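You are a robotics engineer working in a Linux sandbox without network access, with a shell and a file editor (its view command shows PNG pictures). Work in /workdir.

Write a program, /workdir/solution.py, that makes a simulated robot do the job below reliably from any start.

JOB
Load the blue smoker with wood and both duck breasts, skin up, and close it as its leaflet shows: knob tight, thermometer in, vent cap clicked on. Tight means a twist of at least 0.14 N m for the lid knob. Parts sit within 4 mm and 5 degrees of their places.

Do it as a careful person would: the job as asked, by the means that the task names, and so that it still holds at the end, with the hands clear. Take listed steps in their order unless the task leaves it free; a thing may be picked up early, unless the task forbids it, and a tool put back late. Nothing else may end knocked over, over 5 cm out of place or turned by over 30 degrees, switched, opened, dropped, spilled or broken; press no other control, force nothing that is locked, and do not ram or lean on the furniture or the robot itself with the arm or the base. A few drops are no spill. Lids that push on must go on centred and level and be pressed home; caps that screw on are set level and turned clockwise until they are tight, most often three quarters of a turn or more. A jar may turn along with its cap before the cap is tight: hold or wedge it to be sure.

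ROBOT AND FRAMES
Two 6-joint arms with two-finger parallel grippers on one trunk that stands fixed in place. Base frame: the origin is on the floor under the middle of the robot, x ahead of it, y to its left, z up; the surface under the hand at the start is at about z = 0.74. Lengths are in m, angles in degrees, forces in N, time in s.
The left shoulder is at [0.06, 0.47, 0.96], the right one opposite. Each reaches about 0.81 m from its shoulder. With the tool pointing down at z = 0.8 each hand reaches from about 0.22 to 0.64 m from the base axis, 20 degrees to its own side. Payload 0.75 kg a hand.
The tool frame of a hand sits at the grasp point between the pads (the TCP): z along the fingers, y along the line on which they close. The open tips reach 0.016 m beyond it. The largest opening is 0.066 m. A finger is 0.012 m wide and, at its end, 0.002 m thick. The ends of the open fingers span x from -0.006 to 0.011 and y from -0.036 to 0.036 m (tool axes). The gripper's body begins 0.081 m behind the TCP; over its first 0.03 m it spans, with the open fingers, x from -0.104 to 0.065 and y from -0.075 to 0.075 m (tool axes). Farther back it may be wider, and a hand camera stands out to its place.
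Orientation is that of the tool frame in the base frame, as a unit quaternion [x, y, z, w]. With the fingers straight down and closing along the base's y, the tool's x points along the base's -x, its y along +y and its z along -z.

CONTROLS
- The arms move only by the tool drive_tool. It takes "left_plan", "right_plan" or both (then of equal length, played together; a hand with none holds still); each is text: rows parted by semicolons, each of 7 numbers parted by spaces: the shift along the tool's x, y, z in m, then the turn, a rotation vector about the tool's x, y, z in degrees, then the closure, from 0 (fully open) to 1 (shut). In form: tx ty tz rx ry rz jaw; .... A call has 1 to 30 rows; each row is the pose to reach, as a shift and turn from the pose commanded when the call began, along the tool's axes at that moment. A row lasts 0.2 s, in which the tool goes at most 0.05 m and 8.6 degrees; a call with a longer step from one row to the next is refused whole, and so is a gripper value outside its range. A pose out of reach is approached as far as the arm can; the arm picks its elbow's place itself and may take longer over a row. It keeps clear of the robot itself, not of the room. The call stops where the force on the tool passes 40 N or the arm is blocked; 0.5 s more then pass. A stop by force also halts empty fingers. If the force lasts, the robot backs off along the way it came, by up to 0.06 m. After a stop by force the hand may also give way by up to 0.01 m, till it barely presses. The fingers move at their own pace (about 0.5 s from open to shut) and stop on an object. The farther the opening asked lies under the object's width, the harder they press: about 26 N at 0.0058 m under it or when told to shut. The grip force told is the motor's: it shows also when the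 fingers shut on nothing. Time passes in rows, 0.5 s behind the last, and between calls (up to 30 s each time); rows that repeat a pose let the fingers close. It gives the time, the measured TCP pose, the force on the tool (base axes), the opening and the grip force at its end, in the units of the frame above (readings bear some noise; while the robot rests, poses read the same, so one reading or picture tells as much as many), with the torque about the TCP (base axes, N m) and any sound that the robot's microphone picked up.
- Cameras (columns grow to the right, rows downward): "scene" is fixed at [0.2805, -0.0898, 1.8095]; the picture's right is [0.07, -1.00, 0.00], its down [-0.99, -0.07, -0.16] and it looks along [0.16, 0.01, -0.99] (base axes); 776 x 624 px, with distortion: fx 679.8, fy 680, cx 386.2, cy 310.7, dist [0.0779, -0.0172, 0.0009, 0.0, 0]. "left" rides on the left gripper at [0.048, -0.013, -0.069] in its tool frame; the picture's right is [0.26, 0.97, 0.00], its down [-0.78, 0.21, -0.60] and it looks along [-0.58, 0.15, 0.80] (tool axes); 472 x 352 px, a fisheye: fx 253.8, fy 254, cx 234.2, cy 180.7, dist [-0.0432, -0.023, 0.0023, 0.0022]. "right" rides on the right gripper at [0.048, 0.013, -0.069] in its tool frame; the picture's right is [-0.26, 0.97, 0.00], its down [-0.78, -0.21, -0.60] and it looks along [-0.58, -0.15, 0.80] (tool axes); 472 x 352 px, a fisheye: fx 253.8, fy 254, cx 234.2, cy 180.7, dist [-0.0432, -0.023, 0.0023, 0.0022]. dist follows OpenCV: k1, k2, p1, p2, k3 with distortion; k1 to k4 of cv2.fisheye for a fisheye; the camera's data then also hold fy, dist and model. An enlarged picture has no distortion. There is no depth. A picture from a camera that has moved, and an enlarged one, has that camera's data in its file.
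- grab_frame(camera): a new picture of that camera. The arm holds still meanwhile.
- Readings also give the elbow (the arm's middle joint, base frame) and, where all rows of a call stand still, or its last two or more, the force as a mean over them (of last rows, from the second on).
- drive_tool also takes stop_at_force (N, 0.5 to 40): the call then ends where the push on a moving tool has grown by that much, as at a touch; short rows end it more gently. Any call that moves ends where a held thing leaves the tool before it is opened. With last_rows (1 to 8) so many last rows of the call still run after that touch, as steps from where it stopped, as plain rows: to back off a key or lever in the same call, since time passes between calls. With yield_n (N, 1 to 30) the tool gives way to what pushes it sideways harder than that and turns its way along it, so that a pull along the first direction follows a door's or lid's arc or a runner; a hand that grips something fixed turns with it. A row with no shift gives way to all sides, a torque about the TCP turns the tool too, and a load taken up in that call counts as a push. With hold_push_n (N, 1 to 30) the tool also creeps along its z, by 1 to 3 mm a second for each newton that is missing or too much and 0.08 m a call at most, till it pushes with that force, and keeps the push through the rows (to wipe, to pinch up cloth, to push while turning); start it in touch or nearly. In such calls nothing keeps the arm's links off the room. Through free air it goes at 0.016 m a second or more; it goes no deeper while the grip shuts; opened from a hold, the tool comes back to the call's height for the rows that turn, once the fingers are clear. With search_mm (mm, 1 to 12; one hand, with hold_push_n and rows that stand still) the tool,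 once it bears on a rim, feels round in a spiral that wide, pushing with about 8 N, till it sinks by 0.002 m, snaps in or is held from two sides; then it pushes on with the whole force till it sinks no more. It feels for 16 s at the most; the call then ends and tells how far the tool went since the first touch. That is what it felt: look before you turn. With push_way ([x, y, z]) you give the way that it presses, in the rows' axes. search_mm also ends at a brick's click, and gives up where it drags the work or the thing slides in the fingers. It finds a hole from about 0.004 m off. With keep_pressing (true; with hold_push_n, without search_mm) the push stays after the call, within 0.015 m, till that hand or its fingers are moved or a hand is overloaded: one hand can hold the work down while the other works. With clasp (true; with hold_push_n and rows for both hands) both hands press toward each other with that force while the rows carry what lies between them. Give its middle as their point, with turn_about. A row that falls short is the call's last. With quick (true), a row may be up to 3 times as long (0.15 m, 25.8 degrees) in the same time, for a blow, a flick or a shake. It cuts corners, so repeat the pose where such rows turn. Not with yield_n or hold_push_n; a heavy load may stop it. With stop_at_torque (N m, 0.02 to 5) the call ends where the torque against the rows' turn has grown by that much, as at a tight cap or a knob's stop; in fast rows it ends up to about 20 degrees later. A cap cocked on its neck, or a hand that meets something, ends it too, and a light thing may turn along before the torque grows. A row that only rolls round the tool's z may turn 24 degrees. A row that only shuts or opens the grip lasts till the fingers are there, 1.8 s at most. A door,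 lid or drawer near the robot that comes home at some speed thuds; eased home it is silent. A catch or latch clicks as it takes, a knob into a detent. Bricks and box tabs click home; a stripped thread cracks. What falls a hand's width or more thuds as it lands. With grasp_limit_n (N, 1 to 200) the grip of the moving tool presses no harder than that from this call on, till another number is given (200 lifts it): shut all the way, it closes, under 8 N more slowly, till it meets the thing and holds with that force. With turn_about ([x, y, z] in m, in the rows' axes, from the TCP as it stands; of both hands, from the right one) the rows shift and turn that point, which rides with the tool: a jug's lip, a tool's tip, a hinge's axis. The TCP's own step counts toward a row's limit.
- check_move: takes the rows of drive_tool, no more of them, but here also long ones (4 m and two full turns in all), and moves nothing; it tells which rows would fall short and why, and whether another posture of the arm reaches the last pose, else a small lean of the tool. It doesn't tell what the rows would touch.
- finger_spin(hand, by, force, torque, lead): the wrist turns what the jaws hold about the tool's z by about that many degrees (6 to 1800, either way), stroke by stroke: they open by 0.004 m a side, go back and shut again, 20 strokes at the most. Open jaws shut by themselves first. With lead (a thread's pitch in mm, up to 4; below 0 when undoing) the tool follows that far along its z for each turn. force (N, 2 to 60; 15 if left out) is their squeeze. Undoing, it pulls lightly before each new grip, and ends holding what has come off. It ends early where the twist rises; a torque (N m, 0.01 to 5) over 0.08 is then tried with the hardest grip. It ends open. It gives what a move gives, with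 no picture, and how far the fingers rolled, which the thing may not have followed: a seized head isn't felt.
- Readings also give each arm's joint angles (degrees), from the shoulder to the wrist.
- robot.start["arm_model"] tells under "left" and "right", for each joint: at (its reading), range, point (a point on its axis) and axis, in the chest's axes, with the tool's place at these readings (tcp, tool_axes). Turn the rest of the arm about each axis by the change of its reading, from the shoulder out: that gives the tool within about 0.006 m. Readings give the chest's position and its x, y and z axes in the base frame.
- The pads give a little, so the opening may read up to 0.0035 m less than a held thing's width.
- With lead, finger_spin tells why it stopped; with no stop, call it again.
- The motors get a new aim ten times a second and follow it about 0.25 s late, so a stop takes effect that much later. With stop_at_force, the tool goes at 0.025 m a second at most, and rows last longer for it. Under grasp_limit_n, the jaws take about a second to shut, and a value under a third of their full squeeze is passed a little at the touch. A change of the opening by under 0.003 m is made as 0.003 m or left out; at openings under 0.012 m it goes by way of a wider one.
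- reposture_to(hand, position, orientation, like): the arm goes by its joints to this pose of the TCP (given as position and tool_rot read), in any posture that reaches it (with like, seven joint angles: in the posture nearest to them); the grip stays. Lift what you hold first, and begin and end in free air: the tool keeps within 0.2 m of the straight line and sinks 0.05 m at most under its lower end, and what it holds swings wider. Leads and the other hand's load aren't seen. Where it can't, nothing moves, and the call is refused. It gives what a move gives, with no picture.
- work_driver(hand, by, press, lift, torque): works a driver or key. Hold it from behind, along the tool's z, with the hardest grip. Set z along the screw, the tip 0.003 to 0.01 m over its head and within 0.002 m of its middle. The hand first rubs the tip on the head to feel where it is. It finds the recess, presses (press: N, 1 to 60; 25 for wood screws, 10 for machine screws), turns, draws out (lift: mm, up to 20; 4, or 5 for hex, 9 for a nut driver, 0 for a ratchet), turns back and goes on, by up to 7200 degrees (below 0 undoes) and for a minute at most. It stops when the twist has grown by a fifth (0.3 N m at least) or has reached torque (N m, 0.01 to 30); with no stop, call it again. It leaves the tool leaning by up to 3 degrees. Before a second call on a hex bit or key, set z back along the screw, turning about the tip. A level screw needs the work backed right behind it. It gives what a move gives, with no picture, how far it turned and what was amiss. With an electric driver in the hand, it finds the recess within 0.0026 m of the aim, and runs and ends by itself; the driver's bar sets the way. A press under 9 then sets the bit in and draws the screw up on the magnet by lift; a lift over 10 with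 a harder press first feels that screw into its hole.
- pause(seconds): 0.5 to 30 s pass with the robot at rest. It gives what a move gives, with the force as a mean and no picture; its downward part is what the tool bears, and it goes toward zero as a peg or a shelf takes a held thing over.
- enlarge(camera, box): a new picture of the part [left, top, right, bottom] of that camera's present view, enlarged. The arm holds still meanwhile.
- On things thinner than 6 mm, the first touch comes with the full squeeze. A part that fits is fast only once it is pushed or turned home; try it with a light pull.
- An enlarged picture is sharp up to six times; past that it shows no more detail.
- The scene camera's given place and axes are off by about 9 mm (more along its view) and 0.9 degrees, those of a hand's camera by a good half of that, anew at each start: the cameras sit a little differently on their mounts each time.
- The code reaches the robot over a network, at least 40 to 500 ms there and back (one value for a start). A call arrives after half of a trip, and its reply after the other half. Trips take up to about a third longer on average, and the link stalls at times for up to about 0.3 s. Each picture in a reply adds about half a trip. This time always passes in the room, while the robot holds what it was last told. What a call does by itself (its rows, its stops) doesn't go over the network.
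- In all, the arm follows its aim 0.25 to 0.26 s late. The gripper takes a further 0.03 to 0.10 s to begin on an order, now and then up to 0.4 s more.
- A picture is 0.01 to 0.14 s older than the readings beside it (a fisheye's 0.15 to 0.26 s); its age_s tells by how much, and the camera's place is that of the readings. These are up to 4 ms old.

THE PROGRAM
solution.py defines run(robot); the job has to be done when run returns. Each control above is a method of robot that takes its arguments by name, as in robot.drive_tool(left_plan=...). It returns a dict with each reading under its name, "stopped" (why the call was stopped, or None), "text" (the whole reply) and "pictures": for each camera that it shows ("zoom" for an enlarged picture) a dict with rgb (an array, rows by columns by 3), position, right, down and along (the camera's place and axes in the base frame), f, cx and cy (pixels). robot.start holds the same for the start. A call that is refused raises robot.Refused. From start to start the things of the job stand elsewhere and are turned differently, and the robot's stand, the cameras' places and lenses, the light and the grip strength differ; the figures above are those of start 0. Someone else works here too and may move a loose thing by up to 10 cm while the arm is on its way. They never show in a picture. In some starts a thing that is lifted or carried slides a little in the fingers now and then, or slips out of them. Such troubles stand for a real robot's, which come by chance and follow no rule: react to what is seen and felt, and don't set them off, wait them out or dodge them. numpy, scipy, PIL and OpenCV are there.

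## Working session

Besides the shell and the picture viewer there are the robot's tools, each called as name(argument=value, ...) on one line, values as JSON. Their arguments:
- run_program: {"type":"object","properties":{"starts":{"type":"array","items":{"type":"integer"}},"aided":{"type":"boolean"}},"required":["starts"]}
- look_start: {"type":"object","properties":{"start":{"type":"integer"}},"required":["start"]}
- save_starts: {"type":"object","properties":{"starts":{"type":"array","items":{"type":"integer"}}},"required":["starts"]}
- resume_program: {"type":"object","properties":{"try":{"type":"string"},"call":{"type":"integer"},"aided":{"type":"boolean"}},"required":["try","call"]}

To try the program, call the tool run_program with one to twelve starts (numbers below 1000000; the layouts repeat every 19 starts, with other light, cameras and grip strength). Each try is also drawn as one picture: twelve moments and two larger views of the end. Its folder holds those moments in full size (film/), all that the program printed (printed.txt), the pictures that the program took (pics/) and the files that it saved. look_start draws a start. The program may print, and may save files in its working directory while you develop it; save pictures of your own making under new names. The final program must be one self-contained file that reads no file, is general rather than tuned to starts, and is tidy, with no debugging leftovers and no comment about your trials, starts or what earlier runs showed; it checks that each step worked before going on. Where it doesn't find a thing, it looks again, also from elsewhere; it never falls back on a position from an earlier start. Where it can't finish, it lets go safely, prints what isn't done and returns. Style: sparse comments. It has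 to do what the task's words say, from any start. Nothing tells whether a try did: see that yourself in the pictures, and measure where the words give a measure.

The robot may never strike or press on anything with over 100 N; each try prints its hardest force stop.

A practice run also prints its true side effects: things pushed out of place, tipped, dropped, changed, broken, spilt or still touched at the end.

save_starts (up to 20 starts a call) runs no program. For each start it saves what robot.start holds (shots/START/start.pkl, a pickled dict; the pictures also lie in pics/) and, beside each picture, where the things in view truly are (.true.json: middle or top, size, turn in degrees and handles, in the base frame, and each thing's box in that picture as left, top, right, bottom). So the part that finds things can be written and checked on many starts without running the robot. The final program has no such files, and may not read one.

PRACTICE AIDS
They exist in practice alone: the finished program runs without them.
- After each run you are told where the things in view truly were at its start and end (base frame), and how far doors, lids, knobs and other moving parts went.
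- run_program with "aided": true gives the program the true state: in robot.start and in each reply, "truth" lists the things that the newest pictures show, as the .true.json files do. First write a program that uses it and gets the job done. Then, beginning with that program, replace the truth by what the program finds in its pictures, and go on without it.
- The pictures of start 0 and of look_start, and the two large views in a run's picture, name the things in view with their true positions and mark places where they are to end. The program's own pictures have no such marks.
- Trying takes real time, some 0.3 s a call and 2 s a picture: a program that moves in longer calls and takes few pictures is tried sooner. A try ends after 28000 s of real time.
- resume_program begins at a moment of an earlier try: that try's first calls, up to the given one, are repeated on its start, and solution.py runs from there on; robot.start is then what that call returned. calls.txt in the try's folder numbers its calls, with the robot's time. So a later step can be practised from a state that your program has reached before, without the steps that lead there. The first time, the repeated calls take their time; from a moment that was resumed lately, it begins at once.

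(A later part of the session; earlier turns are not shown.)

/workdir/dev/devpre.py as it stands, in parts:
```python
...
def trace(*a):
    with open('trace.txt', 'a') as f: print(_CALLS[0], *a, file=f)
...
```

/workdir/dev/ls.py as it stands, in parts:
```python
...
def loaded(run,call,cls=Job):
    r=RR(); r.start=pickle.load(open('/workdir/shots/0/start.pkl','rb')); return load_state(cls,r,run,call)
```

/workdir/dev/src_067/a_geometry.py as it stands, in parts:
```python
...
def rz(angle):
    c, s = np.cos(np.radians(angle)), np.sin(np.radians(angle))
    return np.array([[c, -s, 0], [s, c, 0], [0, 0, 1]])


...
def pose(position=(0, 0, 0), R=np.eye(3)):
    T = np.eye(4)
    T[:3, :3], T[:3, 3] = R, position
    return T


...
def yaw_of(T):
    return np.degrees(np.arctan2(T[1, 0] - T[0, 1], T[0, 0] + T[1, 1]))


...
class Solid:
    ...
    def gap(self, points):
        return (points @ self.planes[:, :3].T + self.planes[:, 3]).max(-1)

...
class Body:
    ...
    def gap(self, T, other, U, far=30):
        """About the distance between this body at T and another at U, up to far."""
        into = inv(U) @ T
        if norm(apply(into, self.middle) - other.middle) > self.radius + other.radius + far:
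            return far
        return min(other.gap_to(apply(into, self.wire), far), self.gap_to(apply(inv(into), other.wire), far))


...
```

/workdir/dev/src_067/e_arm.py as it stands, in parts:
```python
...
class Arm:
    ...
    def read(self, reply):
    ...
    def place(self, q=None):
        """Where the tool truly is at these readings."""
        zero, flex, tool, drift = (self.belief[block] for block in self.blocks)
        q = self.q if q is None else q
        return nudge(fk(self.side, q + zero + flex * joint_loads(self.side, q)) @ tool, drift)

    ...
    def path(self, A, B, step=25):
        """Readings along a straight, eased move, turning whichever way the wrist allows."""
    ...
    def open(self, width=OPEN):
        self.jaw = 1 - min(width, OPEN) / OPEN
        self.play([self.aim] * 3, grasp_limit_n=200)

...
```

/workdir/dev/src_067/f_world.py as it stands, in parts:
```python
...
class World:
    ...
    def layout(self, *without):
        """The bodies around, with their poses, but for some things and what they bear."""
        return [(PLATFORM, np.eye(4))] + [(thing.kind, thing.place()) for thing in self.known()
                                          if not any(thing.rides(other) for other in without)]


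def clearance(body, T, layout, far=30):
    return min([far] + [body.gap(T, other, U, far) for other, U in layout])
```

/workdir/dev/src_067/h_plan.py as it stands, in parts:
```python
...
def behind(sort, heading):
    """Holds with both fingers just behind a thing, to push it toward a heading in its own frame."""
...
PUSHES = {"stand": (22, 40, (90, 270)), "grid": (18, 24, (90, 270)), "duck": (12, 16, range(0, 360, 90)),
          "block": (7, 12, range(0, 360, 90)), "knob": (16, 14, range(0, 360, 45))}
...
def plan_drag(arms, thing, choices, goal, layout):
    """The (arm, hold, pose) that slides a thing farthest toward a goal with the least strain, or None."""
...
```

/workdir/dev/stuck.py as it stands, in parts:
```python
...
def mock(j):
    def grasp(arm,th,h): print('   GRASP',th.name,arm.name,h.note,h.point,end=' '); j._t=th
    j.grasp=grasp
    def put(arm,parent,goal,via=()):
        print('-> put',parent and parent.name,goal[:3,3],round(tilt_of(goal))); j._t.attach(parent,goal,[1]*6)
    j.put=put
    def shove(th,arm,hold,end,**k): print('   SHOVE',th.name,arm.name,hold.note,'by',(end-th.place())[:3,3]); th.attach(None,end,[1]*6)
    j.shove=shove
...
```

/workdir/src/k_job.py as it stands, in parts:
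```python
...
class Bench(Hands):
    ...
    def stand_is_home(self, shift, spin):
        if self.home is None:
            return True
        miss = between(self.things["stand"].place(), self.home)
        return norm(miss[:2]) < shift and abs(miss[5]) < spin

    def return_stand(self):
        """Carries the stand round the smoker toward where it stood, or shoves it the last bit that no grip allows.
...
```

```bash
cd /workdir/dev; grep -n -E "!!!|Setback|Not done|GRASP|SURVEY|MERIT|AUDIT stand" ../runs/068_start272/trace.txt | cut -c1-190 | tail -70
```

```text
784:260 SURVEY #80
800:260 GRASP block 3 left (87, 0, 8) [290.2 264.1 740. ]
902:299 SURVEY #90
924:301 GRASP block 1 right (87, 0, 8) [ 361.7 -137.8  739.8]
1038:341 SURVEY #103
1060:342 GRASP block 2 right (87, 0, 8) [ 276.9 -140.3  739.8]
1168:382 SURVEY #115
1192:383 GRASP guard right (-90, 0, 10) [ 275.3 -363.5  739.9]
1390:451 SURVEY #137
1407:452 GRASP grid right (-179, 26, 10) [ 603.3 -139.9  740.4]
1591:516 SURVEY #157
1612:517 GRASP duck 2 left (0, 0, 8) [412.4 375.6 747.9]
1727:558 SURVEY #171
1742:559 GRASP duck 1 left (0, 0, 8) [410.3 231.1 748. ]
1855:601 SURVEY #185
1873:602 GRASP lid left (-60, 0, 10) [588.4 359.9 740.1]
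1984:641 SURVEY #199
1994:642 GRASP knob right (0, 0, 8) [ 342.8 -225.9  740.1]
2075:678 SURVEY #210
2087:679 GRASP knob left (0, 0, 8) [300.5  11.7 837. ]
2156:724 SURVEY #216
2168:725 GRASP cap left (0, 0, 8) [281.5 136.2 780.3]
2285:767 SURVEY #228
2297:768 GRASP cap right (60, 0, 8) [232.8   4.8 836.6]
2337:782 !!! the fingers closed to 28 mm on the cap 
2342:786 SURVEY #234
2351:787 GRASP cap right (75, 0, 8) [231.6   6.3 836.6]
2396:802 !!! the fingers closed to 28 mm on the cap 
2401:806 SURVEY #240
2410:807 GRASP cap right (165, 0, 8) [232.    4.9 836.7]
2493:834 !!! the right arm stopped: stopped in row 4 (right hand): the held thing left the tool; the commanded pose is now the measured one 
2586:885 SURVEY #254
2612:888 MERIT cap 0.85 0.33
2621:889 GRASP cap right (90, 0, 4.5) [245.7 -97.9 740. ]
2703:921 SURVEY #267
2714:922 GRASP cap left (0, 0, 17) [231.7  11.3 836.7]
2753:941 SURVEY #272
2764:942 GRASP thermometer left (-105, 0, 8) [279.9 176.3 745.8]
2890:982 SURVEY #284
2900:983 GRASP thermometer left (0, 0, 8) [383.   12.  808.7]
2945:1003 SURVEY #290
2955:1004 GRASP stand left (180, 15, 8) [281.  158.1 739.6]
2982:1016   AUDIT stand vs world err [-3.1 -0.  -0.4] yaw 0.8 tilt est 0.1 true 0 
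3001:1025   AUDIT stand vs world err [-1.8  1.6  0.8] yaw -0.1 tilt est 0.4 true 0 
3023:1034   AUDIT stand vs world err [-2.7  1.6  0. ] yaw 0.8 tilt est 0.0 true 0 
3027:1037 SURVEY #299
3037:1038 GRASP stand left (86, 32, 0) [503.3  60.6 740. ]
3063:1053 SURVEY #305
3073:1054 GRASP stand left (0, 40, 4.5) [442.4  64.9 740. ]
3107:1067   AUDIT stand vs world err [-2.5  1.3  0. ] yaw 0.3 tilt est 0.0 true 0 
3131:1078   AUDIT stand vs world err [-2.3  1.3  1.3] yaw 0.5 tilt est 0.4 true 1 
3154:1087   AUDIT stand vs world err [-3.1  0.7  0.1] yaw 0.4 tilt est 0.1 true 0 
3158:1090 SURVEY #314
3168:1091 GRASP stand left (0, 25, 8) [500.9  81.7 740.1]
3197:1104   AUDIT stand vs world err [-3.   0.7  0.2] yaw 0.5 tilt est 0.1 true 0 
3214:1112   AUDIT stand vs world err [-2.8  1.2  0. ] yaw -0.0 tilt est 0.2 true 0 
3236:1121   AUDIT stand vs world err [-2.3  1.1  0.1] yaw 0.5 tilt est 0.0 true 0 
3240:1124 SURVEY #323
3250:1125 GRASP stand left (86, 32, 0) [500.7  61.1 740.1]
3276:1140 SURVEY #329
3286:1141 GRASP stand left (0, 35, 4.5) [440.7  66.2 740. ]
3316:1152   AUDIT stand vs world err [-2.6  1.1  0. ] yaw 0.0 tilt est 0.1 true 0 
3340:1163   AUDIT stand vs world err [-2.6  1.6  1.5] yaw 0.5 tilt est 0.3 true 1 
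3363:1172   AUDIT stand vs world err [-2.7  1.3  0.1] yaw -0.2 tilt est 0.0 true 0 
3367:1175 SURVEY #338
3377:1176 GRASP stand left (180, 20, 8) [502.3 101.3 740.1]
3406:1189   AUDIT stand vs world err [-2.1  1.3  0.1] yaw -0.4 tilt est 0.0 true 0 
3423:1197   AUDIT stand vs world err [-2.4  1.3 -0.5] yaw 0.1 tilt est 0.3 true 0 
3445:1206   AUDIT stand vs world err [-3.1  1.3  0. ] yaw -0.1 tilt est 0.0 true 0 
3449:1209 SURVEY #347
```

View /workdir/runs/068_start272/film.png

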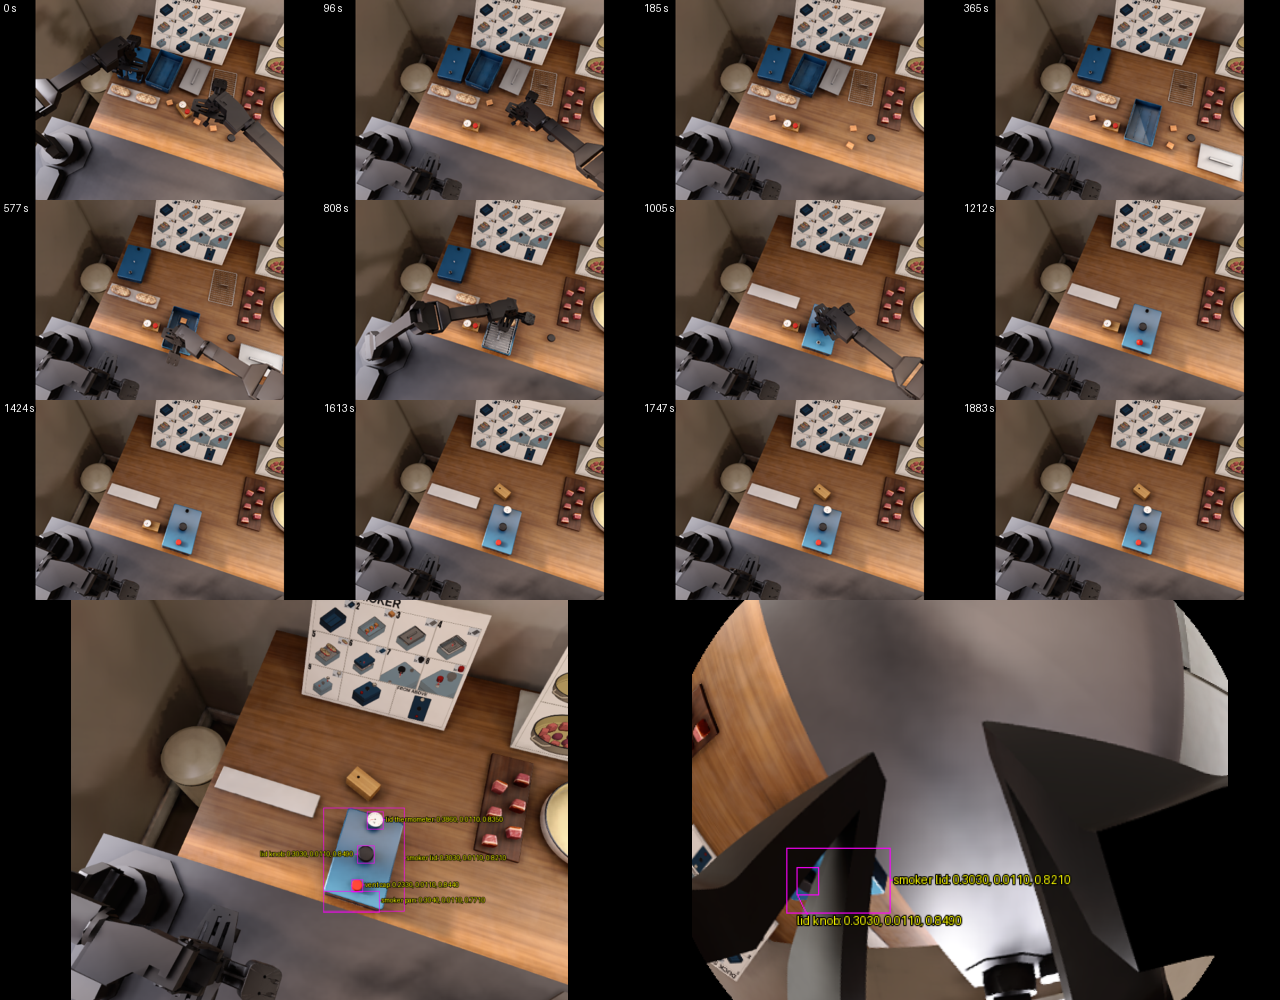

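```bash
cd /workdir/dev; grep -n -E "GRASP stand|GRASP pan|GRASP thermometer|GRASP cap" ../runs/068_start272/trace.txt | cut -c1-150 | head -12; cat ls.py; cat fin.py; python3 fin.py 068
```

```text
106:26 GRASP stand left (180, 5, 8) [404.  21. 740.]
598:190 GRASP pan left (91, 30, 8) [566.5 159.9 740.3]
668:216 GRASP pan left (1, 25, 7) [559.2   8.5 740. ]
737:240 GRASP pan left (180, 15, 7) [338.9  13.6 740. ]
2168:725 GRASP cap left (0, 0, 8) [281.5 136.2 780.3]
2297:768 GRASP cap right (60, 0, 8) [232.8   4.8 836.6]
2351:787 GRASP cap right (75, 0, 8) [231.6   6.3 836.6]
2410:807 GRASP cap right (165, 0, 8) [232.    4.9 836.7]
2621:889 GRASP cap right (90, 0, 4.5) [245.7 -97.9 740. ]
2714:922 GRASP cap left (0, 0, 17) [231.7  11.3 836.7]
2764:942 GRASP thermometer left (-105, 0, 8) [279.9 176.3 745.8]
2900:983 GRASP thermometer left (0, 0, 8) [383.   12.  808.7]
from lib import *
class RR: pass
def loaded(run,call,cls=Job):
    r=RR(); r.start=pickle.load(open('/workdir/shots/0/start.pkl','rb')); return load_state(cls,r,run,call)
# fin.py RUNPREFIX.. : true final places of the parts in aided runs
import re,glob,sys,pickle,numpy as np
from lib import NAMES,wrap,SLOTS
num=lambda s:[float(x) for x in re.findall(r'-?\d+\.?\d*',s)]
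for d in sorted(sum((glob.glob(f'/workdir/runs/{p}*') for p in sys.argv[1:]),[])):
    last={};L=open(d+'/trace.txt').read().split('\n')
    for a,b in zip(L,L[1:]):
        if 'INSPECT' in a and 'true rel' in b:
            n=re.match(r'\d+ INSPECT ([a-z]+( \d\b(?!\.))?)',a).group(1); v=num(b.split('true rel')[1]); last[n]=v+[num(b.split(' true ')[1])[0]]
    o=[]
    for n,v in last.items():
        s=n.split()[0]; sl=min([k for k in SLOTS if k[0]==s],key=lambda k:abs(k[2]-v[1]))
        o.append('%s %.1f/%d%s'%(s[:2],np.linalg.norm([v[0],v[1]-sl[2],v[2]-sl[3]+(4 if s=='knob' else 1.5*(s=='cap'))]),0 if s in('knob','cap') else abs(wrap(v[3],180)),'/t%d'%v[4] if v[4] else ''))
    st=[]
    for f in sorted(glob.glob(d+'/shot*.pkl')):
        if len(st)>0 and f<sorted(glob.glob(d+'/shot*.pkl'))[-25]: continue
        t=[t for t in pickle.load(open(f,'rb'))['truth'] if t['name']=='thermometer stand']
        if t: st.append(t[0])
    s='stand %.0f/%.0f'%(1000*np.linalg.norm(np.subtract(st[0]['centre'],st[-1]['centre'])),wrap(st[0]['yaw']-st[-1]['yaw'])) if len(st)>1 else ''
    print(d.split('/')[-1],' '.join(o),s,'tw',[num(l)[-1] for l in L if ' twist ' in l][-1:])
068_start269 bl 1.4/1 bl 1.4/0 bl 1.0/1 gu 1.0/0 gr 1.5/0 du 1.8/0 du 0.8/0 kn 0.0/0 ca 1.1/0 th 1.3/1 stand 36/-15 tw [0.32]
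068_start270 bl 2.8/0 bl 1.0/1 bl 1.4/1 gu 2.2/0 gr 2.3/0 du 0.8/0 du 1.8/0 kn 0.0/0 ca 0.5/0 th 0.6/1 stand 42/5 tw [0.33]
068_start271 bl 1.4/1 bl 2.0/1 bl 2.2/1 gu 0.2/0 gr 1.1/0 du 1.0/0 du 1.5/1 kn 0.0/0 ca 337.7/0/t169 ca 11.6/0/t180 stand 164/14 tw [0.31]
068_start272 bl 1.4/1 bl 1.4/1 bl 0.2/1 gu 1.4/1 gr 1.5/0 du 0.6/0 du 1.3/0 kn 0.0/0 ca 0.5/0 th 0.6/0 stand 99/-15 tw [0.3]
068_start273 bl 1.0/1 bl 1.0/0 bl 1.0/1 gu 1.0/0 gr 2.1/0 du 1.4/1 du 1.9/1 kn 0.0/0 ca 0.9/0 th 0.7/0 stand 11/3 tw [0.33]
068_start274 bl 2.0/0 bl 1.0/0 bl 1.0/0 gu 1.0/0 gr 1.5/0 du 1.4/0 du 2.0/1 kn 0.0/0 ca 0.9/0 th 0.8/1 stand 24/-8 tw [0.3]
068_start275 bl 0.2/1 bl 1.4/1 bl 2.2/2 gu 0.2/1 gr 1.5/0 du 0.8/1 du 1.5/0 kn 0.0/0 ca 0.5/0 th 1.7/2 stand 16/-1 tw [0.35]
068_start277 bl 1.0/0 bl 0.2/0 bl 2.8/1 gu 0.2/0 gr 1.5/0 du 2.7/1 du 1.1/0 kn 0.0/0 ca 0.5/0 th 0.7/0 stand 11/2 tw [0.3]
068_start278 bl 1.4/1 bl 1.4/1 bl 1.0/0 gu 1.4/0 gr 2.1/0 du 0.8/3 du 0.6/0 kn 0.0/0 ca 7.4/0/t40 ca 1.1/0 th 1.2/0 stand 21/-3 tw [0.32]
068_start279 bl 1.0/1 bl 1.4/1 bl 1.0/1 gu 0.2/0 gr 2.1/0 du 0.7/0 du 1.7/1 kn 0.0/0 ca 0.5/0 th 0.7/0 stand 28/14 tw [0.31]
068_start280 bl 1.0/1 bl 2.0/1 bl 2.2/1 gu 1.0/0 gr 2.3/0 du 0.8/2 du 1.7/1 kn 0.0/0 ca 0.5/0 th 1.0/1 stand 32/13 tw [0.42]
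068_start281 bl 2.2/0 bl 1.4/0 bl 1.0/1 gu 1.0/0 gr 1.1/0 du 1.3/1 du 2.1/1 kn 0.0/0 ca 303.8/0/t174 ca 0.5/0 th 0.6/1 stand 12/-15 tw [0.32]
```

```bash
cd /workdir; cat src/h_plan.py; cat src/c_models.py
```

```text
# ---------------------------------------------------------------- grasps and places

class Hold:
    """The tool's pose on a thing, with the fingertips at a point."""

    def __init__(self, point, R, width, room, cost):
        self.point, self.T, self.cost = point, pose(point - R @ TIP, R), cost
        self.width, self.opening, self.release = width, min(OPEN, width + 2 * room), min(OPEN, width + 7)
        self.least = max(1.2, min(width - 4, 0.8 * width))
        self.note = round(yaw_of(R @ DOWN)), round(tilt_of(R @ DOWN)), room  # DEV


def holds(point, widths, lean, tilts=(0,), rooms=(8, 4.5), cost=0):
    """Holds for each direction of the closing line in widths that lean by up to lean and reach down to a point."""
    return [Hold(point + 4.8 * abs(ry(a)[0, 2]) * EZ, rz(yaw) @ rx(tilt) @ ry(-a) @ DOWN, width, room,
                 cost + (a / 20) ** 2 + (tilt / 4) ** 2 + (room < 7))
            for yaw, width in widths.items() for a in range(-(lean // 10) * 5, lean + 1, 5)
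            for tilt in tilts for room in rooms]


def coaxial(z):
    """Holds from which the last joint alone turns a knob or dial."""
    turns = [rz(yaw) @ DOWN for yaw in range(0, 360, 15)]
    return [Hold(R @ TIP + (16 + z) * EZ, R, 36, room, room < 7) for R in turns for room in (8, 4.5)]


def slanted(z, widths, step=10):
    """Holds through a point of a thing's axis from all sides, for when it has tipped over."""
    turns = [(rz(yaw) @ ry(a) @ DOWN, width) for yaw, width in widths.items() for a in range(-175, 180, step)]
    return [Hold(z * EZ + 3 * R[:, 2], R, width, 7, 0) for R, width in turns]


@lru_cache(None)
def behind(sort, heading):
    """Holds with both fingers just behind a thing, to push it toward a heading in its own frame."""
    (z, width, _), kind, back = PUSHES[sort], KINDS[sort], -rz(heading)[:, 0]
    rear, choices = (kind.wire[kind.wire[:, 2] > z - 4] @ back).max() + 2.5, []
    for a, b, yaw in itertools.product(range(-15, 41 if sort == "grid" else 31, 5), range(-20, 21, 5), (90, 270)):
        R = rz(heading + 90) @ rx(a) @ ry(b) @ rz(yaw) @ DOWN
        hand = apply(pose(z * EZ - R @ TIP, R), hand_body(width).wire)
        overhang = -(hand[hand[:, 2] < kind.high[2] + 3] @ back).min()
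        if overhang < 40:
            choices.append(Hold((rear + overhang) * back + z * EZ, R, width, 0, (tilt_of(R @ DOWN) / 20) ** 2))
    return choices


def all_round(width, step=15):
    return dict.fromkeys(range(0, 360, step), width)


SIDEWAYS = 0, -3, 3, -6, 6
BLOCK_WIDTHS, DUCK_WIDTHS = {-3: 26.5, 87: 30.3, 177: 26.5, 267: 30.3}, {0: 50, 180: 50}
HOLDS = {
    "block": holds((0, 0, 3.5), BLOCK_WIDTHS, 30) + holds((0, 0, 7.5), BLOCK_WIDTHS, 30, cost=3),
    "duck": holds((0, 0, 4), DUCK_WIDTHS, 40, SIDEWAYS) + holds((0, 0, 7), DUCK_WIDTHS, 40, (0, -6, 6), cost=7)
    + holds((0, 0, 10.2), DUCK_WIDTHS, 40, cost=14) + holds((0, 0, 12), DUCK_WIDTHS, 40, cost=20),
    "guard": holds((0, 0, 28.5), {90: 12, 270: 12}, 45, SIDEWAYS, (10,)),
    "grid": holds((0, 0, 10), {0: 3, 180: 3}, 45, SIDEWAYS, (10,)),
    "lid": holds((0, 0, 42), all_round(6), 35, rooms=(10,)),
    "knob": coaxial(13) + holds((0, 0, 13), all_round(36, 30), 25, cost=4),
    "cap": holds((0, 0, 5), all_round(24), 0) + holds((0, 0, 5), all_round(24, 30), 25, cost=4),
    "thermometer": holds((0, 0, 41), all_round(36), 0) + holds((0, 0, 41), all_round(36, 30), 25, cost=4),
    "stand": holds((0, 0, 18), {0: 44, 180: 44}, 40),
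}
SLANTED = {"block": slanted(8.5, BLOCK_WIDTHS), "cap": slanted(8.5, all_round(24, 45)),
           "knob": slanted(19, all_round(36, 45)), "thermometer": slanted(44.5, all_round(36, 45)),
           "duck": slanted(12, DUCK_WIDTHS, 5)}
KNOB_RIM, DIAL_RIM = coaxial(13), coaxial(41)
CAP_TOP = holds((0, 0, 17), all_round(0), 0, rooms=(17,))
LONG_WALLS = [hold for x in (-66.5, 66.5) for hold in holds((x, 0, 49.5), {90: 3, 270: 3}, 45, SIDEWAYS, (8,))]
SHORT_WALLS = {z: [hold for y in (-101.5, 101.5) for hold in holds((0, y, z), {0: 3, 180: 3}, 30, SIDEWAYS, (7,))]
               for z in (42, 52)}
BAR_ENDS = [hold for y in (-43, 43) for hold in holds((0, y, 28.5), {90: 12, 270: 12}, 45, SIDEWAYS, (10,))]
# The height and opening of the fingers and the headings for pushing a thing.
PUSHES = {"stand": (22, 40, (90, 270)), "grid": (18, 24, (90, 270)), "duck": (12, 16, range(0, 360, 90)),
          "block": (7, 12, range(0, 360, 90)), "knob": (16, 14, range(0, 360, 45))}


def strain(arm, T):
    """What a tool pose costs for being near the end of the arm's reach."""
    q = ik(arm.side, T) if T[2, 2] < -0.33 else None
    if q is None or q[1] > 69 or q[2] < 41 or q[4] < 14 or q[4] > 115 or abs(q[5]) > 162:
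        return np.inf
    return (np.maximum(0, [(q[1] - 64) / 3, (65 - q[2]) / 12, (30 - q[4]) / 10, (abs(q[5]) - 140) / 15]) ** 2).sum()


def crowding(T, width, kind, place, layout, least=2):
    """What a tool pose costs for being near the thing it takes and those around."""
    hand = hand_body(round(width))
    if hand.lowest(T) < TABLE + 2 or HOUSING.lowest(T) < TABLE + 8:
        return np.inf
    gap = clearance(hand, T, layout, 8)
    if gap < least or hand.gap(T, kind, place, 2) < 1:
        return np.inf
    return (8 - gap) ** 2 / 10 + (14 - hand.gap(T, PLATFORM, np.eye(4), 14)) ** 2 / 25  # the arm shuns its own base


def plan_move(arms, sort, start, goals, before, after, limit=40.0, least=2):
    """The cheapest (cost, arm, hold, goal) that takes a thing from start to one of the goals, or None."""
    kind, options, best, picks = KINDS[sort], [], None, {}
    tipped = start is not None and is_tipped(start)

    def effort(arm, T):
        return strain(arm, T) + arm.blame + tipped * ((tilt_of(T @ pose(R=DOWN)) / 30) ** 2 + (20 * T[2, 1]) ** 2)

    for arm, hold in itertools.product(arms, SLANTED.get(sort, []) if tipped else HOLDS[sort]):
        cost = hold.cost + (effort(arm, start @ hold.T) if start is not None else 0)
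        if cost < limit:
            options += [(cost + effort(arm, goal @ hold.T), arm, hold, goal) for goal in goals
                        if abs((goal @ hold.T)[2, 1]) < 0.2]
    for cost, arm, hold, goal in sorted(options, key=lambda option: option[0]):
        if cost >= limit:
            break
        if start is not None:
            if hold not in picks:
                picks[hold] = crowding(start @ hold.T, hold.opening, kind, start, before, least)
            cost += picks[hold]
        if cost < limit:
            cost += crowding(goal @ hold.T, hold.release, kind, goal, after)
        if cost < limit - 0.2 and (start is None or arm.path(*(raised(T @ hold.T, 70) for T in (start, goal)), 60)):
            best, limit = (cost, arm, hold, goal), cost - 0.3
    return best


def plan_touch(arms, thing, choices, layout):
    """The best (arm, hold) for working on a thing where it is."""
    def cost(option):
        arm, hold = option
        T = thing.place() @ hold.T
        return hold.cost + strain(arm, T) + (8 - clearance(hand_body(round(hold.opening)), T, layout, 8)) ** 2 / 10

    best = min(itertools.product(arms, choices), key=cost)
    if cost(best) == np.inf:
        raise Trouble(f"no hand reaches the {thing.sort}")
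    return best


def plan_drag(arms, thing, choices, goal, layout):
    """The (arm, hold, pose) that slides a thing farthest toward a goal with the least strain, or None."""
    start, options, best, limit = thing.place(), [], None, np.inf
    way = between(start, goal)
    for arm, hold in itertools.product(arms, choices):
        worst = 0
        for share in np.linspace(0, 1, 13):
            worst = max(worst, strain(arm, nudge(start, share * way) @ hold.T))
            if worst == np.inf:
                break
            pushing = (start[:3, :3] @ hold.point)[:2] @ way[:2] < 0
            if share * norm(way[:2]) > 15 or share == 1:
                cost = hold.cost / 2 + worst + 3 * worst ** 2 + 2 * pushing + 25 * (1 - share)
                options.append((cost, arm, hold, nudge(start, share * way)))
    for cost, arm, hold, end in sorted(options, key=lambda option: option[0]):
        for T in (start, end):
            if cost < limit:
                cost += crowding(T @ hold.T, hold.opening, thing.kind, T, layout)
        if cost < limit:
            best, limit = (arm, hold, end), cost
    return best


# ---------------------------------------------------------------- shapes of the things
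# A thing's frame is at the middle of its foot. An edge row holds a point, its tangent, the way
# inward, the change of tone expected on going inward (or zeros) and a weight.

WOOD, BLUE, RED, SKIN = (0, -0.26, 0), (-0.15, 0.44, 0.06), (-0.1, -0.74, -0.5), (0.05, -0.25, -0.05)
BLACK, STEEL, SATIN, SHINY, WHITE = (-0.45, 0, 0), (0, 0, 0), (0.15, 0, 0), (0.3, 0, 0), (0.15, -0.03, 0)
ANY, DARKER, LIGHTER = (0, 0, 0), (-1, 0, 0), (1, 0, 0)


def edge_rows(points, tangents, inward, cue, weight):
    parts = (tangents, inward, cue)
    return np.c_[points, np.hstack([np.broadcast_to(p, points.shape) for p in parts]), np.full(len(points), weight)]


def line(a, b, inward, cue=ANY, weight=1.0, count=20):
    return edge_rows(np.linspace(a, b, count), unit(np.subtract(b, a)), inward, cue, weight)


def ring(centre, radius, cue, weight=1.0, count=24):
    out = np.array([rz(a)[:, 0] for a in np.arange(count) * 360 / count])
    return edge_rows(centre + radius * out, np.cross(EZ, out), -out, cue, weight)


def frame(x, y, z, cue, weight):
    return [side for s in (-1, 1) for side in (line([s * x, 6 - y, z], [s * x, y - 6, z], -s * EX, cue, weight, 26),
                                               line([6 - x, s * y, z], [x - 6, s * y, z], -s * EY, cue, weight, 16))]


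class Outline:
    """The rim, and the sharp edges inside it, of a convex shape as seen from a point."""

    def __init__(self, corners, tone, count, weight=1.0, creases=0.0):
        hull = ConvexHull(corners)
        self.corners, self.tone, self.count, self.weight, self.creases = corners, tone, count, weight, creases
        self.middle, self.planes = hull.points[hull.vertices].mean(0), hull.equations
        self.ends, self.faces, cosine = creases_of(hull)
        self.sharp = cosine < 0.5

    def edges(self, eye):
        front = self.planes[:, :3] @ eye + self.planes[:, 3] > 0
        one, other = front[self.faces[0]], front[self.faces[1]]
        rim = one != other
        use = rim | (one & other & self.sharp & (self.creases > 0))
        a, b, rim = self.ends[0][use], self.ends[1][use], rim[use]
        if not len(a):
            return np.zeros((0, 13))
        length = norm(unit(a - eye) - unit(b - eye), axis=1)
        total = np.cumsum(length)
        at = (np.arange(self.count) + 0.5) / self.count * total[-1]
        k = np.searchsorted(total, at)
        points = b[k] + (a[k] - b[k]) * ((total[k] - at) / length[k])[:, None]
        rows = edge_rows(points, unit(b[k] - a[k]), unit(self.middle - points), ANY, self.weight)
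        rows[rim[k], 9:12] = np.nan
        rows[~rim[k], 12] *= self.creases
        return rows


def lathe(profile, y=0):
    return np.array([rz(a) @ [r, 0, z] + y * EY for a in range(0, 360, 9) for r, z in profile])


def stack(levels, corner=0.0):
    """Corners of rounded rectangles given as half length, half width and height."""
    return np.array([np.r_[np.sign(rz(a)[:2, 0]) * [x - corner, y - corner], z] + corner * rz(a)[:, 0]
                     for a in np.add.outer([0, 90, 180, 270], [1, 45, 89]).ravel() for x, y, z in levels])


def breast(profile, power=2.7):
    t = np.radians(np.arange(0, 360, 7.5))
    x, y = (np.sign(v) * abs(v) ** (2 / power) for v in (np.cos(t), np.sin(t)))
    return np.vstack([np.c_[x * a, y * b, np.full(len(t), z)] for a, b, z in profile])


class Kind(Body):
    def __init__(self, size, tone, solids, outlines, marks=(), least=0.55):
        super().__init__(solids)
        self.size, self.tone, self.outlines = np.array(size, float), tone, outlines
        self.marks = np.vstack([np.zeros((0, 13)), *marks])
        self.least = least  # the share of its edges that a true match shows


def grid_wires():
    thin, thick = (lathe([(r, -1), (r, 1)])[::3] for r in (0.8, 1.35))
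    wires = [Outline((thin * [1, 1, 56])[:, [2, 0, 1]] + [0, 12.03 * k, 2.6], SHINY, 8, 0.3) for k in range(-7, 8) if k]
    for half, far, order in ((54, 96.7, [2, 0, 1]), (88, 61.7, [0, 2, 1])):
        wires += [Outline((thick * [1, 1, half])[:, order] + np.array([s * far, 1.6, 0])[order], SHINY, 36)
                  for s in (-1, 1)]
    return wires


PAN_WALLS = [part for s in (-1, 1) for part in (box((s * 65, s * 68), (-103, 103), (0, 62)),
                                                box((-68, 68), (s * 100, s * 103), (0, 62)),
                                                box((s * 60, s * 65), (-81, 81), (42, 46.5)))]
RIBS = Body([box((s * 24.5, s * 26.5), (-80, 80), (3, 7)) for s in (-1, 1)])
COLLAR, GROMMET, NEEDLE = -70.1, 83.3, 206
BLOCK = np.array([[s * x * k, s * y * k, z] for x, y in ((15.95, 12.45), (-14.4, 14)) for s in (-1, 1)
                  for k, z in ((0.98, 0.1), (1, 16.8))])
LID_PARTS = [slab(63, 98, 0, 7), slab(67, 102, 7, 39.5), drum(3, 40, 52), drum(8, 40, 52, COLLAR),
             drum(8, 40, 48, GROMMET)]


def lid_kind(*foot):
    return Kind((136, 206, 52), BLUE, LID_PARTS,
                [Outline(stack([*foot, (68, 103, 37.5), (66, 101, 40)], 5.5), BLUE, 140),
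                 Outline(lathe([(8, 40), (8, 47), (7, 48)], GROMMET), BLACK, 24),
                 Outline(lathe([(8, 40), (8, 52)], COLLAR), STEEL, 20, 0.6),
                 Outline(lathe([(3, 40), (3, 52)]), STEEL, 12, 0.6)],
                [ring([0, COLLAR, 52], 5.3, DARKER, 0.6, 16)])


CLOSED = lid_kind((66.9, 101.9, -52.4), (68, 103, -48.4))  # on the pan, the two have one outline
KINDS = {
    "pan": Kind((136, 206, 62), BLUE, PAN_WALLS + [slab(66, 101, 0, 3)],
                [Outline(stack([(66.9, 101.9, 2.6), (68, 103, 6.6), (68, 103, 61.2)], 5), BLUE, 160)],
                frame(65.3, 100.3, 62, DARKER, 1) + frame(67.8, 102.8, 61.5, ANY, 0.6)),
    "lid": lid_kind((68, 103, 7.2)),
    "guard": Kind((112, 188, 37), SHINY,
                  [slab(55, 93, 0, 26.5), slab(6, 50, 26, 37), box((-56, 56), (91, 94), (26, 30.5)),
                   box((-56, 56), (-94, -91), (26, 30.5))],
                  [Outline(stack([(56, 94, 26.8), (56, 94, 30)]), SATIN, 120),
                   Outline(stack([(6, 50, 26.5), (6, 50, 35), (4, 48, 37)]), SHINY, 40, 0.7)],
                  [line([-4, s * 49.5, 36], [4, s * 49.5, 36], -s * EY, ANY, 1.5, 6) for s in (-1, 1)]),
    "grid": Kind((127, 197, 30), STEEL, [slab(62, 97, 0, 1), slab(20, 1.5, 2, 30)],
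                 grid_wires() + [Outline(stack([(19.8, 1.3, 3), (19.8, 1.3, 29.3)]), WOOD, 30, 0.7, 1)], least=0.45),
    "block": Kind((32, 28, 17), WOOD, [Solid(BLOCK)], [Outline(BLOCK, WOOD, 72, creases=1)], least=0.6),
    "duck": Kind((112, 50, 26), SKIN, [Solid(breast([(55, 24, 0), (55, 24, 14), (35, 13, 25)])[::3])],
                 [Outline(breast([(52.6, 22.2, 0), (55.6, 25.2, 6), (55.6, 25.2, 11), (53.2, 22.8, 18.6),
                                  (39.6, 16.2, 24.5)]), SKIN, 80)], least=0.45),
    "knob": Kind((36, 36, 28), BLACK, [drum(17.5, 17, 27.5), drum(10.6, 0, 17)],
                 [Outline(lathe([(14, 15.3), (17.7, 17.3), (17.7, 25), (16.8, 27), (15, 27.8)]), BLACK, 60),
                  Outline(lathe([(10.6, 0), (10.6, 14)]), BLACK, 24, 0.7)]),
    "cap": Kind((24, 24, 17), RED, [drum(12, 0, 17)],
                [Outline(lathe([(11.9, 0), (11.9, 15.3), (11.4, 16.4), (10.3, 16.9)]), RED, 50)],
                [ring([0, 0, -0.2], 8.3, DARKER, count=24)]),
    "thermometer": Kind((36, 36, 53), STEEL, [drum(18, 40, 52.4), drum(2, 0, 40)],
                        [Outline(lathe([(18, 40), (18, 52.4)]), STEEL, 30, 0.4),
                         Outline(lathe([(2, 0), (2, 34)]), STEEL, 24, 0.6)],
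                        [ring([0, 0, 52.4], 17.8, LIGHTER, count=48), ring([0, 0, 52.8], 1.7, DARKER, count=10)]),
    "stand": Kind((80, 44, 40), WOOD, [slab(40, 22, 0, 40)],
                  [Outline(stack([(40, 22, 0), (40, 22, 40)]), WOOD, 110, creases=1)]),
    "board": Kind((280, 66, 8), WHITE, [slab(140, 33, 0, 8)],
                  [Outline(stack([(140, 33, 0.5), (140, 33, 7.5)], 2), WHITE, 140)]),
}
SKIRTED = Outline(stack([(55, 88, 0), (56, 94, 26.8), (56, 94, 30)]), SATIN, 150, creases=1)  # a leaning guard's

# The leaflet's steps: the sort of part, what bears it, and its place along and above that.
SLOTS = [("block", "pan", 56, 3.3), ("block", "pan", 0, 3.3), ("block", "pan", -56, 3.3), ("guard", "pan", 0, 3.3),
         ("grid", "pan", 0, 46.5), ("duck", "pan", 46.6, 49.5), ("duck", "pan", -46.6, 49.5), ("lid", "pan", 0, 55),
         ("knob", "lid", 0, 44), ("cap", "lid", COLLAR, 41.5), ("thermometer", "lid", GROMMET, 14)]

TIP = np.array([2.7, 0, 16])
HAND_BODY = [box((-25, 38), (-75, 75), (-108, -81)), box((-104, -30), (-23, 23), (-140, -92)),
             box((-30, 32), (-32, 32), (-215, -100)), box((38, 68), (-27, 27), (-92, -65))]
HOUSING = Body(HAND_BODY)
PLATFORM = Kind((82, 1120, 95), BLACK, [box((100, 182), (-560, 560), (TABLE, 835))], [])


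def finger_solids(width):
    """The two fingers, each as a blade and a knuckle, in the tool frame."""
    blade = [(-2.1, 0, 16), (7.5, 0, 16), (-2.1, 2.2, 16), (7.5, 2.2, 16),
             (-26, 6, -50), (21, 6, -50), (-26, 30, -50), (21, 30, -50)]
    knuckle = [(x, y, z) for x, z in ((18, -35), (30, -47), (28, -60), (20, -81), (-22, -81), (-27, -50))
               for y in (6, 26 if z > -55 else 38)]
    return [Solid((np.array(part) + width / 2 * EY) * [1, s, 1]) for part in (blade, knuckle) for s in (-1, 1)]


@lru_cache(None)
def hand_body(width):
    return Body(finger_solids(width) + HAND_BODY)


def finger_edges(width):
    rows = []
    for s in (-1, 1):
        y, out = s * (width / 2 + 0.12), s * EY
        inner, outer = np.array([-0.36, s * 0.1, -1]), np.array([0.2, s * 0.43, -1])
        rows += [line([-1, y, 16.1], [5, y, 16.1], out - EZ, DARKER, 3, 8),
                 line([-2.1, y, 16] + 3 * inner, [-2.1, y, 16] + 50 * inner, out, DARKER, count=24),
                 line([7.5, y + s * 2.15, 16] + 2 * outer, [7.5, y + s * 2.15, 16] + 30 * outer, -EX, DARKER)]
    return np.vstack(rows)


def visible_edges(kind, T, eye, others, floor=0.0):
    """The edges of a thing at T that others, listed as (kind, pose), do not hide with their parts above a floor."""
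    local = apply(inv(T), eye)
    outlines = [SKIRTED, kind.outlines[1]] if kind is KINDS["guard"] and tilt_of(T) > 25 else kind.outlines
    parts = [outline.edges(local) for outline in outlines]
    tones = np.vstack([np.tile(o.tone, (len(p), 1)) for o, p in zip(outlines, parts)] + [kind.marks[:, :3]])
    rows = np.vstack(parts + [kind.marks])
    behind, nearest = np.tile(np.array(WOOD), (len(rows), 1)), np.full(len(rows), np.inf)
    clear, sight = np.ones(len(rows), bool), apply(T, rows[:, :3]) - eye
    own = 1 - 3 / norm(sight, axis=1)
    foreign = np.minimum(own, (floor - eye[2]) / np.minimum(sight[:, 2], -1e-3))
    for other, place in [(kind, T)] + others:
        into = inv(place) @ T
        start, points = apply(into, local), apply(into, rows[:, :3])
        for solid in other.solids:
            t = solid.crossing(start, points, -0.8 if place is T else 0.3)
            clear &= t > (own if place is T else foreign)
            behind[t < nearest], nearest = other.tone, np.minimum(t, nearest)
    contrast = tones - behind
    rim = np.isnan(rows[:, 9])
    rows[rim, 9:12] = (unit(contrast) * (norm(contrast, axis=1, keepdims=True) > 0.2))[rim]
    return rows[clear]
```

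```bash
cd /workdir/dev; cat stuck.py; sed -n 1,200p lib.py | head -80; ls ../runs/068_start272/ | grep -v shot; ls ../runs/068_start272/state* 2>/dev/null | tail -12
```

```text
# stuck.py RUN.. : what the job would do in the last saved state
from ls import *
import time,re
def laststate(run): return max(int(re.search(r'state(\d+)',f).group(1)) for f in glob.glob(f'/workdir/runs/{run}*/state*.pkl'))
def mock(j):
    def grasp(arm,th,h): print('   GRASP',th.name,arm.name,h.note,h.point,end=' '); j._t=th
    j.grasp=grasp
    def put(arm,parent,goal,via=()):
        print('-> put',parent and parent.name,goal[:3,3],round(tilt_of(goal))); j._t.attach(parent,goal,[1]*6)
    j.put=put
    def shove(th,arm,hold,end,**k): print('   SHOVE',th.name,arm.name,hold.note,'by',(end-th.place())[:3,3]); th.attach(None,end,[1]*6)
    j.shove=shove
if __name__=='__main__':
  for a in sys.argv[1:]:
    run,*c=a.split(':'); j=loaded(run,int(c[0]) if c else laststate(run)); mock(j); slot=j.open_slots()[0]; print(run,slot,'strays',[t.name for t in j.strays()])
    for t in j.known():
        if t.sort==slot[0] and not t.slot:
            T=t.place(); print('  ',t.name,T[:3,3],'tilt %.1f'%tilt_of(T),[(o.name,round(t.kind.gap(T,o.kind,o.place(),30),1)) for o in j.known() if o is not t and t.kind.gap(T,o.kind,o.place(),30)<25])
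    for k in range(4):
        t0=time.time()
        try: j.load(slot)
        except Trouble as e: print('   TROUBLE',e,'%.0fs'%(time.time()-t0)); break
        if slot not in j.open_slots(): break
import glob,pickle,sys,json
DBG=[]
for _f in sorted(glob.glob('/workdir/src/[a-y]_*.py')): exec(compile(open(_f).read(),_f,'exec'))
np.set_printoptions(precision=2,suppress=True,linewidth=170)
NAMES={'smoker pan':'pan','cherry wood block':'block','drip guard':'guard','wire smoker grid':'grid','cured duck breast':'duck','smoker lid':'lid','lid thermometer':'thermometer','lid knob':'knob','vent cap':'cap','thermometer stand':'stand','narrow meat board':'board'}
def tpose(t): return flat(t['centre'][0]*1000,t['centre'][1]*1000,t['yaw'],t['foot_top_z'][0]*1000)
def readT(r,h): return pose(np.array(r[h+'_position'])*1000,Rotation.from_quat(r[h+'_tool_rot']).as_matrix())
def readq(r,h):
    side=1 if h=='left' else -1
    q=np.array(r[h+'_joint angles'])[[0,1,3,4,5,6]]*[-side,1,1,-side,1,-side]
    J=jacobian(side,q)/.04; e=between(fk(side,q),readT(r,h))/.04
    return q+np.linalg.solve(J.T@J+np.eye(6)/.035**2,J.T@e)
def show(shot,dbg=(),k=1,gamma=.65,mask=False,crop=0):
    im=(255*(shot.lens['rgb'][:,:,::-1]/255)**gamma).astype('u1')
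    if mask: im[shot.free==0]=im[shot.free==0]//2+np.array([60,0,60],'u1')
    im=cv2.resize(im,None,fx=k,fy=k,interpolation=cv2.INTER_CUBIC if k>1 else cv2.INTER_AREA); U=[]
    for s,u,w in dbg:
        if s is not shot: continue
        U.append(u)
        for x,a in zip(u,w): cv2.circle(im,(int((x[0]+.5)*k*8-4),int((x[1]+.5)*k*8-4)),8,(0,255,0) if a>.3 else (0,0,255),-1,cv2.LINE_AA,3)
    if crop and U:
        U=np.vstack(U)*k; lo=np.maximum(0,U.min(0)-crop).astype(int); hi=(U.max(0)+crop).astype(int); im=im[lo[1]:hi[1],lo[0]:hi[0]]
    return im
def pack(ims,W=1500,out='/workdir/dev/v.png'):
    rows=[];cur=[]
    for i in ims:
        if cur and sum(x.shape[1]+4 for x in cur)+i.shape[1]>W: rows.append(cur);cur=[]
        cur.append(i)
    rows.append(cur); o=[]
    for r in rows:
        H=max(x.shape[0] for x in r); o.append(np.hstack([np.pad(x,((0,H+4-x.shape[0]),(0,4),(0,0))) for x in r]))
    W=max(m.shape[1] for m in o); cv2.imwrite(out,np.vstack([np.pad(m,((0,0),(0,W-m.shape[1]),(0,0))) for m in o]))
def label(im,t):
    im=np.ascontiguousarray(im); cv2.putText(im,t,(3,13),0,.45,(0,0,0),3); cv2.putText(im,t,(3,13),0,.45,(0,255,255),1); return im
exec(open('/workdir/dev/devpre.py').read())
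VERB=[0]; np.set_printoptions(precision=2)
def trace(*a):
    if VERB[0]: print(*a)
def keep(shot): pass
World.focus=None
class R: pass
def start_world(st,cls=None):
    r=R(); r.start=pickle.load(open(f'/workdir/shots/{st}/start.pkl','rb')); return (cls or World)(r)
calls.txt
film
film.png
moves.pkl
pics
printed.txt
solution.py
state026.pkl
state060.pkl
state093.pkl
state1004.pkl
state1038.pkl
state1054.pkl
state1091.pkl
state1125.pkl
state1141.pkl
state1176.pkl
state1210.pkl
state129.pkl
state153.pkl
state190.pkl
state216.pkl
state240.pkl
state260.pkl
state301.pkl
state342.pkl
state383.pkl
state452.pkl
state517.pkl
state559.pkl
state602.pkl
state642.pkl
state679.pkl
state725.pkl
state768.pkl
state787.pkl
state807.pkl
state889.pkl
state922.pkl
state942.pkl
state983.pkl
trace.txt
../runs/068_start272/state559.pkl
../runs/068_start272/state602.pkl
../runs/068_start272/state642.pkl
../runs/068_start272/state679.pkl
../runs/068_start272/state725.pkl
../runs/068_start272/state768.pkl
../runs/068_start272/state787.pkl
../runs/068_start272/state807.pkl
../runs/068_start272/state889.pkl
../runs/068_start272/state922.pkl
../runs/068_start272/state942.pkl
../runs/068_start272/state983.pkl
```

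```bash
cd /workdir/dev; cat > sr.py <<'E'
# sr.py RUN:call : replay the return of the stand
from stuck import *
for a in sys.argv[1:]:
    run,c=a.split(':'); j=loaded(run,int(c)); mock(j); st=j.things['stand']
    print(run,'home',j.home[:2,3],round(yaw_of(j.home)),'pan',j.things['pan'].place()[:2,3],round(yaw_of(j.things['pan'].place())))
    for k in range(7):
        print('  at',st.place()[:2,3],round(yaw_of(st.place())),'off %.0f'%norm((st.place()-j.home)[:2,3]))
        if j.stand_is_home(46,28): break
        t0=time.time()
        if not j.return_stand(): print('  gives up'); break
E
python3 sr.py 068_start272:1004 068_start272:1054
python3 - <<'E'
import sys; sys.path.insert(0,'/workdir/dev')
from stuck import *
j=loaded('068_start272',1054); st=j.things['stand']; here=st.place(); layout=j.layout(st)
print(here[:3,3],yaw_of(here), st.kind.gap(here,j.things['pan'].kind,j.things['pan'].place(),50))
PUSHES['stand']=(22,40,(0,90,180,270))
for h in (0,180):
    for d in (20,35):
        goal=here@pose(d*rz(h)[:,0])
        p=plan_drag(j.arms,st,behind('stand',h),goal,layout)
        print(h,d,goal[:2,3],clearance(st.kind,goal,layout),p and (p[0].name,p[1].note,p[2][:2,3]))
E
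```

```text
068_start272 home [405.43  22.46] -130 pan [299.87  11.81] -90
  at [281.   158.09] -89 off 184
   GRASP stand left (180, 15, 8) [ 0.    0.   19.24] -> put None [501.43  62.46 740.  ] 0
  at [501.43  62.46] -114 off 104
   SHOVE stand left (86, 32, 0) by [-60.   0.   0.]
  at [441.43  62.46] -114 off 54
   GRASP stand left (0, 40, 4.5) [ 0.    0.   21.09] -> put None [501.43  62.46 740.  ] 0
  at [501.43  62.46] -114 off 104
   SHOVE stand left (86, 32, 0) by [-60.   0.   0.]
  at [441.43  62.46] -114 off 54
   GRASP stand left (0, 40, 4.5) [ 0.    0.   21.09] -> put None [501.43  62.46 740.  ] 0
  at [501.43  62.46] -114 off 104
   SHOVE stand left (86, 32, 0) by [-60.   0.   0.]
  at [441.43  62.46] -114 off 54
   GRASP stand left (0, 40, 4.5) [ 0.    0.   21.09] -> put None [501.43  62.46 740.  ] 0
068_start272 home [405.43  22.46] -130 pan [299.81  11.8 ] -90
  at [442.41  64.86] -110 off 56
   GRASP stand left (0, 40, 4.5) [ 0.    0.   21.09] -> put None [501.43  82.46 740.  ] 0
  at [501.43  82.46] -114 off 113
   GRASP stand left (0, 25, 8) [ 0.    0.   20.03] -> put None [501.43  62.46 740.  ] 0
  at [501.43  62.46] -114 off 104
   SHOVE stand left (86, 32, 0) by [-60.   0.   0.]
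  at [441.43  62.46] -114 off 54
   GRASP stand left (0, 40, 4.5) [ 0.    0.   21.09] -> put None [501.43  62.46 740.  ] 0
  at [501.43  62.46] -114 off 104
   SHOVE stand left (86, 32, 0) by [-60.   0.   0.]
  at [441.43  62.46] -114 off 54
   GRASP stand left (0, 40, 4.5) [ 0.    0.   21.09] -> put None [501.43  62.46 740.  ] 0
  at [501.43  62.46] -114 off 104
   SHOVE stand left (86, 32, 0) by [-60.   0.   0.]
[442.41  64.86 740.02] -109.61048176663992 4.709176516858022
0 20 [435.7   46.02] -1.3502930583212276 ('left', (0, 7, 0), array([435.7 ,  46.02]))
0 35 [430.67  31.89] -2.6515979815999473 ('left', (-1, 16, 0), array([430.67,  31.89]))
180 20 [449.12  83.7 ] 10.729111934355117 None
180 35 [454.16  97.83] 14.776413147248718 None
```

```bash
cd /workdir/dev; cp -r ../src src_068; cat > sr2.py <<'E'
# sr2.py PREFIX.. : replay the return of the stand in many runs
from stuck import *
import io,contextlib
for d in sorted(sum((glob.glob(f'/workdir/runs/{p}*') for p in sys.argv[1:]),[])):
    L=open(d+'/trace.txt').read().split('\n'); run=d.split('/')[-1]
    k=[i for i,l in enumerate(L) if 'GRASP thermometer' in l]
    if not k: continue
    c=[int(l.split()[0]) for l in L[k[-1]:] if 'GRASP stand' in l]
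    if not c: continue
    try: j=loaded(run,c[0])
    except Exception as e: print(run,'no state'); continue
    mock(j); st=j.things['stand']; o=[]
    for k in range(7):
        if j.stand_is_home(46,28): break
        f=io.StringIO()
        with contextlib.redirect_stdout(f):
            try: r=j.return_stand()
            except Trouble as e: r=False
        if not r: o.append('gives up'); break
        o.append('%s%s %.0f'%(f.getvalue().split()[0][0],f.getvalue().split()[2][0],norm((st.place()-j.home)[:2,3])))
    print(run,int(run.split('start')[1])%19,o,flush=True)
E
(time python3 sr2.py 063 066 067 068) > sr_before.txt 2>&1; cat sr_before.txt
```

```text
063_start211 2 ['Gr 68', 'Sr 17']
063_start212 3 ['Gr 28']
063_start213 4 ['Gr 40']
063_start214 5 ['Gr 52', 'Sl 30']
063_start215 6 ['Gl 94', 'Sl 51', 'Sl 38']
063_start216 7 ['Gr 44']
063_start217 8 ['Gr 32']
063_start218 9 ['Gl 48', 'Sl 0']
063_start219 10 ['Gl 88', 'Sl 44']
063_start220 11 ['Gr 44']
063_start221 12 ['Gl 16']
063_start222 13 ['Gl 76', 'Sl 20']
066_start247 0 ['Gr 88', 'Sr 40']
066_start248 1 ['Gr 76', 'Sr 32']
066_start249 2 ['Gr 68', 'Sr 12']
066_start250 3 ['Gr 36']
066_start251 4 ['Gr 40']
066_start252 5 ['Gl 48', 'Sl 26']
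066_start253 6 ['Gl 98', 'Sl 55', 'Sl 41']
066_start254 7 ['Gr 44']
066_start255 8 ['Gr 32']
066_start256 9 ['Gl 48', 'Sl 4']
066_start257 10 ['Gl 96', 'Sl 52', 'gives up']
067_start258 11 ['Gr 56', 'Sr 26']
067_start259 12 ['Gl 8']
067_start260 13 ['Gl 64', 'Sl 12']
067_start261 14 ['Gl 76', 'Sl 20']
067_start262 15 ['Gr 16']
067_start263 16 ['Gl 72', 'Sl 46', 'Sl 31']
067_start264 17 ['Gr 40']
067_start265 18 ['Gr 100', 'Sr 44']
067_start266 0 ['Gr 80', 'Sr 32']
067_start267 1 ['Gl 94', 'Gl 82', 'Sr 43']
067_start268 2 ['Gr 68', 'Sr 21']
068_start269 3 ['Gr 32']
068_start270 4 ['Gr 44']
068_start272 6 ['Gl 104', 'Sl 54', 'Gl 104', 'Sl 54', 'Gl 104', 'Sl 54', 'Gl 104']
068_start273 7 ['Gl 48', 'Gl 52', 'Sr 17']
068_start274 8 ['Gr 24']
068_start275 9 ['Gl 48', 'Sl 0']
068_start277 11 ['Gr 44']
068_start278 12 ['Gl 24']
068_start279 13 ['Gl 72', 'Sl 24']
068_start280 14 ['Gl 76', 'Sl 24']
068_start281 15 ['Gr 8']

real	0m23.140s
user	0m22.623s
sys	0m0.296s
```

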